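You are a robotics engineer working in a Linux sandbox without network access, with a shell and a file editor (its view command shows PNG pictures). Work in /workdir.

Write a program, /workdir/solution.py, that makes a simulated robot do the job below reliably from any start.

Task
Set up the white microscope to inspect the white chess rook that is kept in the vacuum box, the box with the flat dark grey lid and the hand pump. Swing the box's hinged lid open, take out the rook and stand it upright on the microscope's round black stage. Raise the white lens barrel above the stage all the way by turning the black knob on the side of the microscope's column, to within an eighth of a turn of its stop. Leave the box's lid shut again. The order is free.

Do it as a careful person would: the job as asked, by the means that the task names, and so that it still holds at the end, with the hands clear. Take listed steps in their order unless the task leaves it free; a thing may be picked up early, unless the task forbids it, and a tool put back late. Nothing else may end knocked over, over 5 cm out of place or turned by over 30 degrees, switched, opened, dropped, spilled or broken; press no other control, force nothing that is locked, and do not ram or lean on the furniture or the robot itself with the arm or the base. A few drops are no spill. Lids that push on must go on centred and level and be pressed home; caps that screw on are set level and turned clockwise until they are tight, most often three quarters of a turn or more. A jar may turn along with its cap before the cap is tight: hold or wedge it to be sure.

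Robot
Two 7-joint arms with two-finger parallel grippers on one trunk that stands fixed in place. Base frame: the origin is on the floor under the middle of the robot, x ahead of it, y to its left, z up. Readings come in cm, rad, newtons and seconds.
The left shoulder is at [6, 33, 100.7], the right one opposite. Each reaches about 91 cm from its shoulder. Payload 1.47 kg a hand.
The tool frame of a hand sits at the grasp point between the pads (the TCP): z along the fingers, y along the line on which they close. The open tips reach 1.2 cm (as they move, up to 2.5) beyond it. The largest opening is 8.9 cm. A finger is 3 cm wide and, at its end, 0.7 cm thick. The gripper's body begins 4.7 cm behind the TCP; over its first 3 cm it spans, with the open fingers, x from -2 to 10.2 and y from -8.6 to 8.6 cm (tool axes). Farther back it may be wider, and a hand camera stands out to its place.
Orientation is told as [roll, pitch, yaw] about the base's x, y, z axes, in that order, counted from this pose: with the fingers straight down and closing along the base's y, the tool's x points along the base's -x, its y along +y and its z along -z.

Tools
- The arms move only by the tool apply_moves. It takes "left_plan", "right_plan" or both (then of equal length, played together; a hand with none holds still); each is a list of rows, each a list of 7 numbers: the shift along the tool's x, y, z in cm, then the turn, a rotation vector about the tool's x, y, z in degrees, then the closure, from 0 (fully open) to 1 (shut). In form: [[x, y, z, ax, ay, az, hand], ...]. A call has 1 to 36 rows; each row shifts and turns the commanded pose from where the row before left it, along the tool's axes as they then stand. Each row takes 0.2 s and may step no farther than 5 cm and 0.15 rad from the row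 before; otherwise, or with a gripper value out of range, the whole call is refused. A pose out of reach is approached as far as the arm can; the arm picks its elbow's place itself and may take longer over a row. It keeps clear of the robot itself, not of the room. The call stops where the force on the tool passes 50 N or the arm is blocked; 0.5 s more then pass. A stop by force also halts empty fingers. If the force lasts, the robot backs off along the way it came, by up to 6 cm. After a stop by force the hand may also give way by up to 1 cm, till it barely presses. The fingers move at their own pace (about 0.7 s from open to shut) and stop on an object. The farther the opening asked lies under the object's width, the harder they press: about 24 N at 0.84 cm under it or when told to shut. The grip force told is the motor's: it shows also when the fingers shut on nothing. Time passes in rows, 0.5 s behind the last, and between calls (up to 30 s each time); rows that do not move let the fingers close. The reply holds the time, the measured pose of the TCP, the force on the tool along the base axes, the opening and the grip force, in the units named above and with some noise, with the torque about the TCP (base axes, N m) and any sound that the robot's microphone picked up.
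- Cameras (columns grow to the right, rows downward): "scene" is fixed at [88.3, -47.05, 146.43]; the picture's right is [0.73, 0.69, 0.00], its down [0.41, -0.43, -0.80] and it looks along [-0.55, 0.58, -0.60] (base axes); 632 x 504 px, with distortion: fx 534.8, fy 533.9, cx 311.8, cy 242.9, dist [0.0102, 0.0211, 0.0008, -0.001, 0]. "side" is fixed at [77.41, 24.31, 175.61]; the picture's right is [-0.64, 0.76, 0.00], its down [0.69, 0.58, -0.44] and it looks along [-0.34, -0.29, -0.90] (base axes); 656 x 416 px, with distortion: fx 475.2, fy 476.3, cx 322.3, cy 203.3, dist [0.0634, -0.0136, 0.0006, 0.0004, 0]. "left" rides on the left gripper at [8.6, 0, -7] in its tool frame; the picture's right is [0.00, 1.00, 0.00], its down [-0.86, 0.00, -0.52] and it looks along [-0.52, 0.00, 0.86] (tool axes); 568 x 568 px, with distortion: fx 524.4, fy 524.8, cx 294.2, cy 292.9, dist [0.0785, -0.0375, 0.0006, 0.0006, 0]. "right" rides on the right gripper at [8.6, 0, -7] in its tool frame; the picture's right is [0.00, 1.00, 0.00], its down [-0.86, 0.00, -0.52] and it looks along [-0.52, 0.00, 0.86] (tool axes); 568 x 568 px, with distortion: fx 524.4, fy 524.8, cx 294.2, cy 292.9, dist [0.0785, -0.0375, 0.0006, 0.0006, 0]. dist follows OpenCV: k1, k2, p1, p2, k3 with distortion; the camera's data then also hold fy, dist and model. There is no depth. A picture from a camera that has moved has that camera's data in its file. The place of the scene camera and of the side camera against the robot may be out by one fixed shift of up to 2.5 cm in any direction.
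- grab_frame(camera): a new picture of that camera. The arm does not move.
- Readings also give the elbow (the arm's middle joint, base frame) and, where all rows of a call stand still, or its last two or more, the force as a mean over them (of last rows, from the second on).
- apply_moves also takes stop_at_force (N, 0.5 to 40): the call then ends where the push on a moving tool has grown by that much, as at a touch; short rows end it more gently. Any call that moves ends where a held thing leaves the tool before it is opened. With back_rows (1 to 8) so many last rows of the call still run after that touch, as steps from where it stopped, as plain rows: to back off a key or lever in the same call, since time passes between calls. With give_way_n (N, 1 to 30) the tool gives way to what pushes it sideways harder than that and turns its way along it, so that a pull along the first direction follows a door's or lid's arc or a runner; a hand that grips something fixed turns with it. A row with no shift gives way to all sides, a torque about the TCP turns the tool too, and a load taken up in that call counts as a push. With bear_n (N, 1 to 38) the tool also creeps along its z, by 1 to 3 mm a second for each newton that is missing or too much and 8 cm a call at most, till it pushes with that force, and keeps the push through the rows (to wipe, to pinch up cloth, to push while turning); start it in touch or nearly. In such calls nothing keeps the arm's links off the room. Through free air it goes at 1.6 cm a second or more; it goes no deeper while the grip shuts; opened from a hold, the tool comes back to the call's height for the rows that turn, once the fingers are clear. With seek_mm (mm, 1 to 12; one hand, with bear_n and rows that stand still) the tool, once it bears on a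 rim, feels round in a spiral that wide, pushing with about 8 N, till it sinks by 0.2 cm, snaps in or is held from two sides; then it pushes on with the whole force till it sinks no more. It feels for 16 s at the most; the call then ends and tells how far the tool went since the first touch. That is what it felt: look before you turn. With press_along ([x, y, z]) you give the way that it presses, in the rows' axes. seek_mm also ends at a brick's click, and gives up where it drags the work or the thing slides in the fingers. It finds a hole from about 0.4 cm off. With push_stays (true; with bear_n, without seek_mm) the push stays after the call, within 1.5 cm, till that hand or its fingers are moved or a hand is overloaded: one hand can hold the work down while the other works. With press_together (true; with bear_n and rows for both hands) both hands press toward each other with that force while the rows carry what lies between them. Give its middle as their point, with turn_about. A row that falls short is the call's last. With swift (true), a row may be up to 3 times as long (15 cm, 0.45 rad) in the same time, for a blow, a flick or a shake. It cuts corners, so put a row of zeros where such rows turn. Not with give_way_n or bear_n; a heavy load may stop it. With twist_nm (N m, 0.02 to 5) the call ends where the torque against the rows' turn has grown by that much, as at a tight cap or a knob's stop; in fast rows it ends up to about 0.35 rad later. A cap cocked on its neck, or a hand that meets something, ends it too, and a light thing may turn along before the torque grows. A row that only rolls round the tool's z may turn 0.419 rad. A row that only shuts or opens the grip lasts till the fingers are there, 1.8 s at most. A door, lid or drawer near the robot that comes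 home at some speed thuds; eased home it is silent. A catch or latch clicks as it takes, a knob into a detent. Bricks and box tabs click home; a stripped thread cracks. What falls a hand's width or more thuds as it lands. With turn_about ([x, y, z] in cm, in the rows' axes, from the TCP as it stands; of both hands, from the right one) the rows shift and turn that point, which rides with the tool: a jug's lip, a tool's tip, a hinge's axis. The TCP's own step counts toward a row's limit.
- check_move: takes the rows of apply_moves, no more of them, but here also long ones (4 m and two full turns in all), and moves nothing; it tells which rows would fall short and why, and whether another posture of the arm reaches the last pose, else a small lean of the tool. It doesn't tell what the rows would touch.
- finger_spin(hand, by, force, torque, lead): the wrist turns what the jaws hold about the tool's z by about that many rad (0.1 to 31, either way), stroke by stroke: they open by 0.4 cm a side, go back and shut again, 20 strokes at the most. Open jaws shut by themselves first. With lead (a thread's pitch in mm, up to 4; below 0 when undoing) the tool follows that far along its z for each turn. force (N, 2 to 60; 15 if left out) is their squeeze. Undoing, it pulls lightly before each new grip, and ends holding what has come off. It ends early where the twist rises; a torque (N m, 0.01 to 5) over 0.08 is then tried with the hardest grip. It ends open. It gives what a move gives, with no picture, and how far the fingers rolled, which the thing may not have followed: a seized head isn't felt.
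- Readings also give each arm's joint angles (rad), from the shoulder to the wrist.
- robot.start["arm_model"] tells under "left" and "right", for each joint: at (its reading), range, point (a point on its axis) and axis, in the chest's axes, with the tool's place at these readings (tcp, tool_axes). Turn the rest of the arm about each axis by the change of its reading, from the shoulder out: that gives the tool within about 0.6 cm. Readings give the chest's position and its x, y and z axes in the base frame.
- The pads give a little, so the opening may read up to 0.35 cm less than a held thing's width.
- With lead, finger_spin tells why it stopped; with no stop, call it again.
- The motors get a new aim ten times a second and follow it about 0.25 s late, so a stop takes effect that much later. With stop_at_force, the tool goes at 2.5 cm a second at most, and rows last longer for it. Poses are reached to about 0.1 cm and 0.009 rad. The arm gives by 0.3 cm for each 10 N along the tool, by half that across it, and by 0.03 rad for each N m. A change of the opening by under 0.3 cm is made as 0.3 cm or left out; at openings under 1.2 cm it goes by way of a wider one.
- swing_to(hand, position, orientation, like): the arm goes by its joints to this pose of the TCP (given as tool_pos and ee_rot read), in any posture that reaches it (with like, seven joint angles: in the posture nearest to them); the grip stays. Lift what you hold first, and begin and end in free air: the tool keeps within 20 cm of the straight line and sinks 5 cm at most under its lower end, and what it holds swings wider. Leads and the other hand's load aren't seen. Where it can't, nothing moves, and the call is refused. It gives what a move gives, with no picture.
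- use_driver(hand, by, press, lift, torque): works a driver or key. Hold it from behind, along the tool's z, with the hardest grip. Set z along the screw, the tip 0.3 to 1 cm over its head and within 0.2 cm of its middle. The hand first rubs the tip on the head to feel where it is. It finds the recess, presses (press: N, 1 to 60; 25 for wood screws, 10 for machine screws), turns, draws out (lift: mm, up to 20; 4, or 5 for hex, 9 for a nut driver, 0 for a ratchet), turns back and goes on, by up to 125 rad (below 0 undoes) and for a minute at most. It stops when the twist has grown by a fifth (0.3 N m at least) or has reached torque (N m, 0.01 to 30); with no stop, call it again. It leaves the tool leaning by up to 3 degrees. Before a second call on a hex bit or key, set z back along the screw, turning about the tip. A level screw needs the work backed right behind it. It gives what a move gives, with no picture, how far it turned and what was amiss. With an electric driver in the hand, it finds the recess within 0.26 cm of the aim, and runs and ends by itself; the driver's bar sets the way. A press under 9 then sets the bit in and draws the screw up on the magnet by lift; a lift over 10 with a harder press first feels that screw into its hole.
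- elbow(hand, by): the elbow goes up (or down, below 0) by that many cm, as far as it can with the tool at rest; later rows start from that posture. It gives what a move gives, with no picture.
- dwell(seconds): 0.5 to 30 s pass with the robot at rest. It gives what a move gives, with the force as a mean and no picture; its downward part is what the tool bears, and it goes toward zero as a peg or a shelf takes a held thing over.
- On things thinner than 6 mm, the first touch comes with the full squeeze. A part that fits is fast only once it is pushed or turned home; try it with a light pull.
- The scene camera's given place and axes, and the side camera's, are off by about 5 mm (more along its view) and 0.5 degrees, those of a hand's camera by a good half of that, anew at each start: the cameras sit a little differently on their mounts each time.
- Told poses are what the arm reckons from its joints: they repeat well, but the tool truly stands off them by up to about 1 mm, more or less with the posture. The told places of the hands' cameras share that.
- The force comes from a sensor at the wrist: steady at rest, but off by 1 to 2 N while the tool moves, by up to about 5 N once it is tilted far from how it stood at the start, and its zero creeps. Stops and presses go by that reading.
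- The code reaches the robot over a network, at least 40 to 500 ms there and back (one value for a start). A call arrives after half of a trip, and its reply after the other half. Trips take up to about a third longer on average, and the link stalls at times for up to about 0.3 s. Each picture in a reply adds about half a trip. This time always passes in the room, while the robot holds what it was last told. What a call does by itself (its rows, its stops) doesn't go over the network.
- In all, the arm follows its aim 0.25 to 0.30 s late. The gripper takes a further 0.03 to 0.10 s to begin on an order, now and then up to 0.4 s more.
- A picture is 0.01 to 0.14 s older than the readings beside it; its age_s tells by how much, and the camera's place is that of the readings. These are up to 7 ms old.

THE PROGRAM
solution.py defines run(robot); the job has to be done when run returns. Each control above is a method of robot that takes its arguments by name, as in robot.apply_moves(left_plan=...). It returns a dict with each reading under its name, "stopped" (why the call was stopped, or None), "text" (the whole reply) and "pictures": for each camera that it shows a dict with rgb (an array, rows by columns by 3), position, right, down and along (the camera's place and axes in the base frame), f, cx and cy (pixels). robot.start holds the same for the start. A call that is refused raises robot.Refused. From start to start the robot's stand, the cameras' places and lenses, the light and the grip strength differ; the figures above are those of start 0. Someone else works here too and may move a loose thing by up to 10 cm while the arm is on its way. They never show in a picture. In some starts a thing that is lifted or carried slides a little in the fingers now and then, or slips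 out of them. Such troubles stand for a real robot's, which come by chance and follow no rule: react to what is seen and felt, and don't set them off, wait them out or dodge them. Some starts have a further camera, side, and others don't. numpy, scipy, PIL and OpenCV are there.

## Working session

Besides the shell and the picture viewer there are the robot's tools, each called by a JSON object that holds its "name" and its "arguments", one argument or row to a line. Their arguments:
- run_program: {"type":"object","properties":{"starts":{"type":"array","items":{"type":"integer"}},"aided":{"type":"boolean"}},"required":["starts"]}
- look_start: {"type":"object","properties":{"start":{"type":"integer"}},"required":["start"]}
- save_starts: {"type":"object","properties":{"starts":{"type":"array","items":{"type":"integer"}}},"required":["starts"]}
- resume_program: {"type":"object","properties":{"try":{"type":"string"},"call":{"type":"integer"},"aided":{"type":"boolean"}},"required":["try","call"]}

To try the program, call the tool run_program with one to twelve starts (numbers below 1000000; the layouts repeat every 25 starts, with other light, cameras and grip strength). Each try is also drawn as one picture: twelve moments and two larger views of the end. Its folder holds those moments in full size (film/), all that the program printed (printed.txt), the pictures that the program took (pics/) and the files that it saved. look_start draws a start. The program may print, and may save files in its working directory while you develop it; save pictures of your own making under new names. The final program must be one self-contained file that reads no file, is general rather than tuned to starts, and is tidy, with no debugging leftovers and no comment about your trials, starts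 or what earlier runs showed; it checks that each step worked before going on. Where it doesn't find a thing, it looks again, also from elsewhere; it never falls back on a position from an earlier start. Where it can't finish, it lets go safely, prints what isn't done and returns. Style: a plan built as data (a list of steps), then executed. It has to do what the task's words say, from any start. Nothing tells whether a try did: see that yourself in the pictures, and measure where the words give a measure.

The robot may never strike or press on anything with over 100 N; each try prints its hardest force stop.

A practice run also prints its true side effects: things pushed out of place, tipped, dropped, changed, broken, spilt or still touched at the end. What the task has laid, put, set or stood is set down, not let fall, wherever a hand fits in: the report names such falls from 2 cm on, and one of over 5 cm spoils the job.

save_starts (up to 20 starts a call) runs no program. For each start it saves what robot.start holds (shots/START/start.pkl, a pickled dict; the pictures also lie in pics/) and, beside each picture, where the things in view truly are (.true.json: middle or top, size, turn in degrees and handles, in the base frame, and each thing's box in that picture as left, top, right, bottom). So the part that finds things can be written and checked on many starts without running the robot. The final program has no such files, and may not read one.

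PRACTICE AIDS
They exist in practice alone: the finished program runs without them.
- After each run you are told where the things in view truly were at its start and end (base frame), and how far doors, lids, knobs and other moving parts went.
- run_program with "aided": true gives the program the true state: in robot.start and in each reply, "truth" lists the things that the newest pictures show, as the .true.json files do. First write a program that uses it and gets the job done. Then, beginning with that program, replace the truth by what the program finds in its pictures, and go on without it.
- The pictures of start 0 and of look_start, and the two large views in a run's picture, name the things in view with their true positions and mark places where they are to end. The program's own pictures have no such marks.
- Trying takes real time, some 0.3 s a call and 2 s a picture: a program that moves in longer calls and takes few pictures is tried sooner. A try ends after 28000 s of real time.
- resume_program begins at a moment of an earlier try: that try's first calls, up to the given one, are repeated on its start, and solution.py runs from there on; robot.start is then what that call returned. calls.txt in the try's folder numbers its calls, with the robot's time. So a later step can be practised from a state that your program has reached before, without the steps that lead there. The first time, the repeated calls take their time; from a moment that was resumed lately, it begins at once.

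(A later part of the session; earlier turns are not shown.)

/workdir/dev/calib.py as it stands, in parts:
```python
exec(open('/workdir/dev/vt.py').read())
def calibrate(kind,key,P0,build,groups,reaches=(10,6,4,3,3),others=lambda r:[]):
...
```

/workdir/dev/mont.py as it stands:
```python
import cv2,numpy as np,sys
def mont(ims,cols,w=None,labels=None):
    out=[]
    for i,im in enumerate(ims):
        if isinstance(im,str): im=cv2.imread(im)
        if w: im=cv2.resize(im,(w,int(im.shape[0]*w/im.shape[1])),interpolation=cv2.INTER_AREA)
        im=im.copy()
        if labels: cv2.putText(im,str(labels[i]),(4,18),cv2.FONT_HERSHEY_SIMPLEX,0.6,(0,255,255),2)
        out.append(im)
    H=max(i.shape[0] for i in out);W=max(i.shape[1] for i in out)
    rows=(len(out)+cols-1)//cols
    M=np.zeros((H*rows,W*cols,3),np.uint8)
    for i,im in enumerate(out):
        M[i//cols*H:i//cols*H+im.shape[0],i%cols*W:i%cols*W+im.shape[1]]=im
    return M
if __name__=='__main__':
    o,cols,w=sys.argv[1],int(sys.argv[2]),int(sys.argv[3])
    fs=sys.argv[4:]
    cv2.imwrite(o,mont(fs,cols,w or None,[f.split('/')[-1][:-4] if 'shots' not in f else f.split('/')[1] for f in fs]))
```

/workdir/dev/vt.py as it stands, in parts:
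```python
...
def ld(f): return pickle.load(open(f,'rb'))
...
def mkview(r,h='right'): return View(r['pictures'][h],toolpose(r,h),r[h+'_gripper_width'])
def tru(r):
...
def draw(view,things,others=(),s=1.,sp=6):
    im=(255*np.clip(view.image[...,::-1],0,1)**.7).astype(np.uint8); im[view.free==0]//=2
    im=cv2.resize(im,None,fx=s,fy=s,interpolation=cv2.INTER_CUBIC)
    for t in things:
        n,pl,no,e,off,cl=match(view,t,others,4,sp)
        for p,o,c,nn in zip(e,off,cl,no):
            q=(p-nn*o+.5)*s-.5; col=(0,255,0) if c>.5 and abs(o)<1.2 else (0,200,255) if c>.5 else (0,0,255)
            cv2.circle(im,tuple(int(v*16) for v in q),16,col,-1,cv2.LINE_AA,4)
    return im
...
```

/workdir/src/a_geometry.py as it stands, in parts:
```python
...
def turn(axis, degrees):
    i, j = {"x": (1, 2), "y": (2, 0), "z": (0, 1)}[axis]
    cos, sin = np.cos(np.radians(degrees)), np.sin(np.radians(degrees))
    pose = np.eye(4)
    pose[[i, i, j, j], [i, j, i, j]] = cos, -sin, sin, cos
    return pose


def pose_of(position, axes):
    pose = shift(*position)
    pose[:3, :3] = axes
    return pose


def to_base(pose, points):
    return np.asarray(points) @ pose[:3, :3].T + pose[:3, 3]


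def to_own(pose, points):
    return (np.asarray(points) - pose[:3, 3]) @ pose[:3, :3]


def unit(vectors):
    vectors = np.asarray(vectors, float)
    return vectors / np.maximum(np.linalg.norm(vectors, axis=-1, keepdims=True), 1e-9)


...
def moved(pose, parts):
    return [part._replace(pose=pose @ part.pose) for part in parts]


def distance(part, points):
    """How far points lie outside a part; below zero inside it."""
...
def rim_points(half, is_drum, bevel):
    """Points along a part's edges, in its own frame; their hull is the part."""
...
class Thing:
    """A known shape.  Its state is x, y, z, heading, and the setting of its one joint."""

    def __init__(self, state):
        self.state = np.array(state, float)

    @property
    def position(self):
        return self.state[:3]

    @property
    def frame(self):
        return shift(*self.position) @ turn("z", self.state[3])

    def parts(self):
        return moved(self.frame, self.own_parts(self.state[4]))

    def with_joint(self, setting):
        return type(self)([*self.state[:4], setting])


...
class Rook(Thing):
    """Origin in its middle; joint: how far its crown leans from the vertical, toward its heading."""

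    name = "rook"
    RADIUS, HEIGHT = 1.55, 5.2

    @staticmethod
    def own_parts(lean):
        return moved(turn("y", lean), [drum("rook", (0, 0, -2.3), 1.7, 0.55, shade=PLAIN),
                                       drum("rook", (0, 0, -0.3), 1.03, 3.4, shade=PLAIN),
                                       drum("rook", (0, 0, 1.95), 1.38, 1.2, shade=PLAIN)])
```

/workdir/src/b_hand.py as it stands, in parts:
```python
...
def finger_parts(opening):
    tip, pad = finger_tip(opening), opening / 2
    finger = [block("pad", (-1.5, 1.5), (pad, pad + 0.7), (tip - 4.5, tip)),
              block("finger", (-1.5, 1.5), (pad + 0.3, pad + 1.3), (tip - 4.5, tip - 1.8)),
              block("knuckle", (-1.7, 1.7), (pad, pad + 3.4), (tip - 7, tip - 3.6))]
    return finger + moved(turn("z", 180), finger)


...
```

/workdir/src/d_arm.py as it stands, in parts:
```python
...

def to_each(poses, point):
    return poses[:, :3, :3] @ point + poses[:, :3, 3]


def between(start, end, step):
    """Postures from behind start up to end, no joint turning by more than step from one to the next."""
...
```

```bash
cd /workdir; cat > src/c_vision.py <<'E'


# ---------------------------------------------------------------- seeing

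class View:
    """A picture without its distortion, the camera's pose, and the pixels that no finger hides."""

    def __init__(self, picture, tool, opening):
        self.focus = np.array([picture["f"], picture.get("fy", picture["f"])])
        self.centre = np.array([picture["cx"], picture["cy"]])
        lens = np.array([[self.focus[0], 0, self.centre[0]], [0, self.focus[1], self.centre[1]], [0, 0, 1]])
        bend = np.array(picture.get("dist", np.zeros(5)), float)
        rgb = np.asarray(picture["rgb"], np.float32) / 255
        self.image = cv2.GaussianBlur(cv2.undistort(rgb, lens, bend), (0, 0), 0.8)
        axes = np.array([picture["right"], picture["down"], picture["along"]], float).T
        self.pose = pose_of(picture["position"], Rotation.from_matrix(axes).as_matrix())
        self.free = (cv2.undistort(np.ones(rgb.shape[:2], np.float32), lens, bend) > 0.99).astype(np.uint8)
        for part in moved(tool, finger_parts(opening)):
            pixels, depth = self.project(to_base(part.pose, rim_points(part.half, part.drum, part.bevel)))
            cv2.fillConvexPoly(self.free, cv2.convexHull(pixels[depth > 1].astype(np.int32)), 0)
        self.free = cv2.erode(self.free, np.ones((21, 21), np.uint8), borderValue=0)

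    def project(self, points, correction=np.eye(4)):
        own = to_own(self.pose @ correction, points)
        depth = own[..., 2]
        return own[..., :2] / np.maximum(depth, 0.5)[..., None] * self.focus + self.centre, depth

    def colour(self, name):
        """A layer from -1 to 1 that tells whether each pixel is "light" or "grey"; 0 where unseen."""
        smooth = cv2.GaussianBlur(self.image, (0, 0), 2) + 0.03
        if name == "light":
            layer = smooth.min(axis=2) / np.percentile(smooth.min(axis=2), 98)
        else:
            coolness = smooth[..., 1] / smooth[..., 0]
            layer = cv2.erode(0.7 + 8 * (coolness - np.median(coolness[self.free > 0])), np.ones((7, 7)))
        return (2 * np.clip(layer, 0, 1) - 1) * self.free


def read(layer, pixels):
    """A layer's values at the nearest pixels; those outside the picture read its border."""
    rows = np.clip(pixels[..., 1] + 0.5, 0, layer.shape[0] - 1).astype(np.intp)
    columns = np.clip(pixels[..., 0] + 0.5, 0, layer.shape[1] - 1).astype(np.intp)
    return layer[rows, columns]


# Points on a thing's outline in one view: the part of each, its place in that part and in the room,
# and the outward step in the picture in which misfits are counted (a pixel, or more from close by).
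Outline = namedtuple("Outline", "numbers places points steps")
RAY = np.concatenate([np.arange(0.25, 3, 0.35), np.arange(3, 24, 0.8)])


def outline(thing, view, others):
    """The visible outline.  Parts of the same name blend, so only their common outline counts."""
    parts, columns = thing.parts(), [(np.zeros(0, int), np.zeros((0, 3)), np.zeros((0, 3)), np.zeros((0, 2)))]
    for number, part in enumerate(parts):
        rim = rim_points(part.half, part.drum, part.bevel)
        pixels, depth = view.project(to_base(part.pose, rim))
        rim, pixels, depth = rim[depth > 2], pixels[depth > 2], depth[depth > 2]
        if part.shade is None or len(rim) < 3:
            continue
        first = cv2.convexHull(pixels.astype(np.float32), returnPoints=False).ravel()
        second = np.roll(first, -1)
        sides = pixels[second] - pixels[first]
        lengths = np.linalg.norm(sides, axis=1) * np.minimum(depth[first], depth[second]) / view.focus[0]
        ends = np.cumsum(lengths)
        marks = np.arange(thing.GRAIN / 2, ends[-1], thing.GRAIN)
        side = np.searchsorted(ends, marks)
        share = ((ends[side] - marks) / lengths[side])[:, None]
        places = rim[first[side]] * share + rim[second[side]] * (1 - share)
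        points = to_base(part.pose, places)
        pixels, depth = view.project(points)
        steps = unit(sides[side])[:, ::-1] * (1, -1) * np.clip(25 / depth, 1, 3)[:, None]
        seen = np.flatnonzero(read(view.free, pixels))
        for other in [*parts, *others]:
            if other is not part and other.opaque:
                for way in (RAY, -RAY) if other.name == part.name else (RAY,):
                    rays = points[seen, None] + unit(view.pose[:3, 3] - points[seen])[:, None] * way[:, None]
                    seen = seen[(distance(other, rays) > 0.02 * np.minimum(RAY, 10) - 0.01).all(axis=1)]
        columns.append((np.full(len(seen), number), places[seen], points[seen], steps[seen]))
    return Outline(*map(np.concatenate, zip(*columns)))


def nearest_edges(thing, view, line, reach):
    """For each outline point: how many steps out the picture's edge lies, and how clear it is (0 to 1)."""
    if len(line.points) == 0:
        return np.zeros(0), np.zeros(0)
    offsets = np.arange(-reach - 2, reach + 2.1, 0.5)
    out, along = line.steps[:, None], line.steps[:, None, ::-1] * (1, -1)
    grid = view.project(line.points)[0][:, None] + out * offsets[:, None]
    strips = np.mean([cv2.remap(view.image, (grid + side * along).astype(np.float32), None, cv2.INTER_LINEAR,
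                                borderMode=cv2.BORDER_REPLICATE) for side in (-2, 0, 2)], axis=0)
    change = strips[:, :-4] - strips[:, 4:]
    lighter_inside = change.mean(axis=2)
    strength = np.abs(lighter_inside) + 2 * np.linalg.norm(change - lighter_inside[..., None], axis=2)
    strength *= lighter_inside * np.array([part.shade or 0 for part in thing.parts()])[line.numbers, None] >= 0
    before, here, after = strength[:, :-2], strength[:, 1:-1], strength[:, 2:]
    offsets = offsets[3:-3]
    contrast = (here >= before) * (here > after) * here / (strips.mean(axis=(1, 2))[:, None] + 0.1)
    best = np.arange(len(grid)), (np.sqrt(contrast) * np.exp(-(offsets / reach) ** 2)).argmax(axis=1)
    peak = 0.25 * (after - before)[best] / np.maximum((2 * here - before - after)[best], 1e-6)
    return offsets[best[1]] + np.clip(peak, -0.25, 0.25), np.clip(contrast[best] / 0.08 - 0.4, 0, 1)


def agreement(thing, view, others=()):
    """The share of the outline that lies on edges.  Small parts count for more than their length."""
    line = outline(thing, view, others)
    offsets, clear = nearest_edges(thing, view, line, 4)
    weights = 1 / np.sqrt(np.bincount(line.numbers)[line.numbers])
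    return (weights * clear * np.exp(-(offsets / 2.5) ** 2)).sum() / max(weights.sum(), 11)


def small_motion(values):
    return pose_of(values[:3], Rotation.from_rotvec(values[3:], degrees=True).as_matrix())


def fit(thing, doubt, views, others=(), reaches=(14, 7, 4, 3), seat_doubt=0.0):
    """Fit a thing's state to the views; doubt tells how far each of its values may be off.

    With a seat_doubt (cm and degrees), the error of the camera's seat on the hand is fitted too,
    and the views are corrected for it.  That correction is returned beside the thing.
    """
    doubt = np.concatenate([doubt, np.full(6, seat_doubt)])
    free = np.flatnonzero(doubt)
    guess, told, kind = np.concatenate([thing.state, np.zeros(6)]), [view.pose for view in views], type(thing)

    def unpack(scaled):
        values = guess.copy()
        values[free] += scaled * doubt[free]
        return kind(values[:5]), small_motion(values[5:])

    def misfit(scaled, matches, tolerance):
        trial, trial_seat = unpack(scaled)
        poses, errors = np.array([part.pose for part in trial.parts()]), [scaled]
        for view, line, edges, clear in matches:
            pixels = view.project(to_each(poses[line.numbers], line.places), np.linalg.inv(seat) @ trial_seat)[0]
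            off = ((pixels - edges) * line.steps).sum(axis=1) / (line.steps ** 2).sum(axis=1) / tolerance
            errors.append(np.sqrt(clear * np.log1p(off ** 2)) * np.sign(off))
        return np.concatenate(errors)

    scaled, seat = np.zeros(len(free)), np.eye(4)
    for reach in reaches:
        matches = []
        for view in views:
            line = outline(thing, view, others)
            offsets, clear = nearest_edges(thing, view, line, reach)
            matches.append((view, line, view.project(line.points)[0] + line.steps * offsets[:, None], clear))
        scaled = least_squares(misfit, scaled, args=(matches, reach / 4), max_nfev=12).x
        thing, seat = unpack(scaled)
        for view, pose in zip(views, told):
            view.pose = pose @ seat
    return thing, seat


def best_fit(guesses, doubt, view, others=(), reaches=(14, 7, 4, 3), least=0.55):
    """The guess that agrees best with the view once it is fitted, or None if none reaches the least."""
    best = None
    for guess in guesses:
        thing, _ = fit(guess, doubt, [view], others, reaches)
        share = agreement(thing, view, others)
        if share > least:
            least, best = share, thing
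        if share > 0.8:
            break
    return best


def level_grid(xs, ys, height):
    return np.stack(np.meshgrid(xs, ys, float(height), indexing="ij"), axis=-1)[:, :, 0]


def search(kind, view, heights, setting=0.0):
    """Find the microscope or the box by its marks, anywhere on a bench of one of these heights."""
    layer, marks, scored = view.colour(kind.COLOUR), np.array(kind.MARKS, float), []
    for height in heights:
        grid = level_grid(np.arange(0, 120), np.arange(-80, 80), height)
        maps = {z: read(layer, view.project(grid + (0, 0, z))[0]) for z in set(marks[:, 2])}
        for heading in range(-180, 180, 5):
            offsets = np.rint(to_base(turn("z", heading), marks[:, :3])).astype(int)
            score = sum(weight * np.roll(maps[z], (-dx, -dy), axis=(0, 1))
                        for (dx, dy, _), (_, _, z, weight) in zip(offsets, marks))
            score = cv2.GaussianBlur(score, (0, 0), 0.7)
            scored.append((score.max(), *grid.reshape(-1, 3)[score.argmax()], heading, setting))
    guesses = []
    for _, *state in sorted(scored, reverse=True):
        if all(np.abs((state - other.state) / (4, 4, 7, 20, 1)).max() > 1 for other in guesses):
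            guesses.append(kind(state))
    return best_fit(guesses[:8], (3, 3, 3, 8, 0), view, reaches=(20, 12, 7, 4, 3), least=0.68)


def light_blobs(view, height, count):
    """Places at this height where the view shows something small and lighter than what is around it."""
    grid = level_grid(np.arange(20, 100, 0.25), np.arange(-65, 65, 0.25), height)
    pixels = view.project(grid)[0]
    level = np.sqrt(read(view.image.min(axis=2), pixels))
    surround = cv2.morphologyEx(level, cv2.MORPH_OPEN, cv2.getStructuringElement(cv2.MORPH_ELLIPSE, (19, 19)))
    blob = cv2.GaussianBlur((level - surround) * read(view.free, pixels), (0, 0), 3.5)
    peaks = (blob == cv2.dilate(blob, np.ones((13, 13)))) & (blob > 0.03)
    return grid[peaks][np.argsort(-blob[peaks])[:count]]


def slide(rook, view, others):
    """Slide a guess at the rook over the level around it: the best score of its outline, and the rook there."""
    line = outline(rook, view, others)
    moves = level_grid(*[np.arange(-2.4, 2.5, 0.2)] * 2, 0).reshape(-1, 1, 3)
    pixels, level = view.project(line.points + moves)[0], np.sqrt(view.image.min(axis=2))
    contrast = read(level, pixels - 3 * line.steps) - read(level, pixels + 3 * line.steps)
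    score = np.tanh(np.maximum(contrast, -0.4 * contrast) / 0.1) * read(view.free, pixels)
    score = score.sum(axis=1) / max(len(line.points), 45)
    return score.max(), Rook(rook.state + (*moves[score.argmax(), 0], 0, 0))


def best_rook(guesses, view, others):
    slid = sorted((slide(guess, view, others) for guess in guesses), key=lambda pair: -pair[0])
    fitted = [fit(rook, (0.5, 0.5, 0, 15 * (rook.state[4] > 0), 0), [view], others, (7, 4, 3))[0]
              for score, rook in slid[:4] if score > 0.4]
    best = max(fitted, key=lambda rook: agreement(rook, view, others), default=None)
    return best if best is not None and agreement(best, view, others) > 0.55 else None
E
python - <<'E'
s=open('/workdir/src/d_arm.py').read()
s=s.replace('''def to_each(poses, point):
    return poses[:, :3, :3] @ point + poses[:, :3, 3]


''','')
open('/workdir/src/d_arm.py','w').write(s)
s=open('/workdir/src/a_geometry.py').read()
s=s.replace('''def unit(vectors):''','''def to_each(poses, points):
    """A point for each of the poses, or one for them all, in the base frame."""
    return (poses[:, :3, :3] @ np.asarray(points, float)[..., None])[..., 0] + poses[:, :3, 3]


def unit(vectors):''')
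s=s.replace('''its one joint."""

''','''its one joint."""

    GRAIN = 0.5  # the distance between the points of its outline

''').replace('''    RADIUS, HEIGHT = 1.55, 5.2
''','''    GRAIN = 0.25
    RADIUS, HEIGHT = 1.55, 5.2
''')
open('/workdir/src/a_geometry.py','w').write(s)
s=open('/workdir/dev/vt.py').read()
s=s.replace('''        n,pl,no,e,off,cl=match(view,t,others,4,sp)
        for p,o,c,nn in zip(e,off,cl,no):
            q=(p-nn*o+.5)*s-.5;''','''        L=outline(t,view,others); off,cl=nearest_edges(t,view,L,4)
        for p,o,c in zip(view.project(L.points)[0],off,cl):
            q=(p+.5)*s-.5;''')
open('/workdir/dev/vt.py','w').write(s)
E
cat > /tmp/t8.py <<'E'
exec(open('/workdir/dev/vt.py').read())
import time
SE={'007_start2':[0.11,-0.23,-0.12,0.07,-0.06,-0.24],'007_start3':[-0.14,-0.04,-0.29,0.72,0.21,0.27],'005_start0':[-0.13,0.35,0.,0.34,-0.05,-0.06],'005_start1':[-0.06,-0.22,-0.09,-0.22,0.25,-0.2],'006_start0':[-0.13,0.35,0.,0.34,-0.05,-0.06]}
for d,ns in [('007_start2','box2 rook_above lost'),('007_start3','box2 rook_above stood side_pre placed mic4'),('005_start0','rook0 rook1 rook_above'),('005_start1','rook0 rook1'),('006_start0','stood side12 side6')]:
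  for n in ns.split():
    r=ld(f'/workdir/runs/{d}/{n}.pkl'); v=mkview(r); T=tru(r); v.pose=v.pose@small_motion(SE[d])
    if 'rook' not in T: print(d,n,'no truth'); continue
    t=T['rook']; oth=[p for k in ('mic','box') if k in T for p in T[k].parts()]
    t0=time.time(); B=light_blobs(v,t.position[2],6); out=[]
    for b in B:
        s0,f=slide(Rook([*b,0,0]),v,oth); f,_=fit(f,(.5,.5,0,0,0),[v],oth,(7,4,3)); s=agreement(f,v,oth)
        s1,l=max((slide(Rook([*b[:2],b[2]-1.05,h,90]),v,oth) for h in range(0,360,20)),key=lambda p:p[0]); l,_=fit(l,(.5,.5,0,15,0),[v],oth,(7,4,3))
        out.append('%.1f>%.2f %.2f %.2f/%.2f %.2f'%(np.linalg.norm(b-t.position),np.linalg.norm(f.position-t.position),s0,s,s1,agreement(l,v,oth)))
    print(d[2:],n,' | '.join(out),'%.1fs'%(time.time()-t0))
E
python /tmp/t8.py
```

```text
7_start2 box2 17.1>16.79 0.41 0.29/0.09 0.16 | 0.1>0.03 0.99 0.82/0.59 0.44 | 26.4>27.04 0.62 0.60/0.68 0.66 | 24.1>24.27 0.49 0.22/0.54 0.24 | 17.8>18.73 0.29 0.17/0.36 0.26 | 8.3>9.68 0.21 0.19/0.28 0.22 2.7s
7_start2 rook_above 0.8>0.15 0.87 0.85/0.48 0.37 | 8.5>9.25 0.20 0.14/0.30 0.30 | 11.2>9.31 0.18 0.14/0.22 0.20 | 6.8>5.66 0.30 0.23/0.28 0.20 | 14.2>14.69 0.07 0.11/0.12 0.00 | 16.7>17.60 0.17 0.27/0.24 0.34 2.5s
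7_start2 lost 2.7>0.12 0.98 0.95/0.61 0.71 | 2.2>0.12 0.98 0.95/0.93 0.76 | 35.1>35.63 0.29 0.40/0.54 0.51 | 33.4>33.30 0.28 0.01/0.42 0.22 | 28.5>28.33 0.39 0.39/0.43 0.45 | 36.7>37.01 0.12 0.07/0.48 0.33 2.6s
7_start3 box2 17.1>16.87 0.40 0.29/0.09 0.16 | 0.2>0.04 0.99 0.83/0.61 0.44 | 24.0>24.76 0.62 0.25/0.60 0.22 | 25.6>25.88 0.53 0.56/0.56 0.59 | 18.0>18.58 0.28 0.17/0.36 0.46 | 23.2>20.76 0.24 0.34/0.33 0.42 2.6s
7_start3 rook_above 0.7>0.12 0.95 0.87/0.51 0.46 | 10.8>10.37 0.27 0.28/0.29 0.41 | 9.0>6.58 0.18 0.31/0.23 0.29 | 7.4>5.87 0.24 0.14/0.28 0.22 | 8.3>7.03 0.25 0.36/0.26 0.28 | 15.2>16.21 0.04 0.05/0.08 0.10 2.6s
7_start3 stood 0.4>0.08 0.96 0.76/0.46 0.38 | 19.4>21.34 0.26 0.26/0.37 0.20 | 28.7>30.28 0.25 0.31/0.41 0.38 | 7.6>7.51 0.24 0.19/0.36 0.16 | 20.9>19.74 0.29 0.38/0.34 0.22 | 13.8>12.15 0.53 0.28/0.69 0.34 2.4s
7_start3 side_pre 1.4>0.07 0.91 0.90/0.67 0.56 | 9.3>11.48 0.15 0.26/0.18 0.26 | 11.6>15.09 0.37 0.37/0.48 0.33 | 48.4>47.22 0.41 0.45/0.57 0.56 | 34.3>34.09 0.48 0.38/0.56 0.46 | 26.1>28.03 0.45 0.33/0.57 0.54 2.7s
7_start3 placed 7.0>4.61 0.23 0.14/0.41 0.31 | 7.7>7.99 0.19 0.27/0.36 0.25 | 1.7>0.10 0.77 0.82/0.74 0.72 | 4.2>4.34 0.33 0.34/0.44 0.29 | 7.7>5.91 0.27 0.18/0.38 0.30 | 7.6>5.04 0.08 0.05/0.13 0.05 2.5s
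7_start3 mic4 2.2>0.01 0.75 0.77/0.60 0.50 | 21.1>20.35 0.48 0.38/0.56 0.33 | 8.5>8.33 0.35 0.31/0.48 0.31 | 7.0>6.39 0.32 0.28/0.48 0.23 | 41.1>40.02 0.28 0.21/0.39 0.46 | 17.2>18.19 0.16 0.13/0.27 0.24 2.4s
5_start0 rook0 17.8>16.61 0.25 0.28/0.07 0.11 | 26.8>27.49 0.00 0.02/0.23 0.00 | 0.9>0.08 0.94 0.77/0.60 0.52 | 16.6>16.19 0.26 0.14/0.32 0.25 | 18.1>17.89 0.22 0.33/0.35 0.39 | 14.5>16.35 0.48 0.35/0.61 0.41 2.5s
5_start0 rook1 1.5>0.12 0.93 0.91/0.59 0.48 | 14.3>15.00 0.15 0.15/0.21 0.09 | 16.0>13.53 0.20 0.45/0.34 0.47 | 12.4>11.18 0.23 0.27/0.26 0.29 | 13.9>12.94 0.19 0.19/0.22 0.23 | 9.8>11.12 0.15 0.06/0.22 0.18 2.4s
5_start0 rook_above 18.2>15.62 0.15 0.29/0.18 0.00 | 1.0>0.11 0.94 0.82/0.45 0.34 | 8.5>9.62 0.19 0.12/0.22 0.23 | 17.3>16.07 0.25 0.20/0.29 0.26 | 16.5>16.22 0.11 0.15/0.17 0.24 | 9.7>12.32 0.21 0.21/0.21 0.11 2.3s
5_start1 rook0 17.6>16.17 0.25 0.20/0.07 0.15 | 0.9>0.04 0.96 0.84/0.62 0.48 | 17.9>17.88 0.22 0.35/0.36 0.39 | 14.7>16.84 0.49 0.27/0.55 0.34 | 19.4>21.04 0.27 0.08/0.37 0.17 | 20.5>18.62 0.26 0.31/0.27 0.24 2.5s
5_start1 rook1 1.3>0.07 0.94 0.90/0.58 0.44 | 14.8>14.84 0.23 0.28/0.24 0.30 | 16.0>13.34 0.26 0.55/0.45 0.50 | 10.3>10.02 0.29 0.28/0.31 0.36 | 12.6>12.18 0.16 0.13/0.26 0.21 | 13.5>12.71 0.24 0.17/0.23 0.12 2.5s
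6_start0 stood 0.4>0.17 1.00 0.83/0.48 0.39 | 21.6>23.57 0.29 0.00/0.42 0.01 | 12.2>14.95 0.18 0.12/0.22 0.22 | 12.8>13.48 0.31 0.34/0.35 0.45 | 13.0>13.65 0.25 0.39/0.37 0.49 | 29.5>26.45 0.07 0.36/0.10 0.28 2.5s
6_start0 side12 6.6>4.30 0.39 0.23/0.47 0.26 | 15.1>18.75 0.36 0.50/0.53 0.59 | 18.4>19.77 0.39 0.32/0.15 0.16 | 17.0>18.55 0.18 0.02/0.16 0.05 | 25.5>26.48 0.49 0.39/0.59 0.50 | 4.2>5.75 0.42 0.38/0.53 0.46 2.5s
6_start0 side6 21.2>19.62 0.24 0.24/0.14 0.15 | 2.5>0.12 0.81 0.88/0.55 0.62 | 27.3>26.84 0.52 0.39/0.59 0.51 | 15.1>13.21 0.35 0.22/0.49 0.36 | 12.3>13.19 0.36 0.24/0.41 0.40 | 20.2>20.36 0.49 0.47/0.62 0.36 2.5s
```

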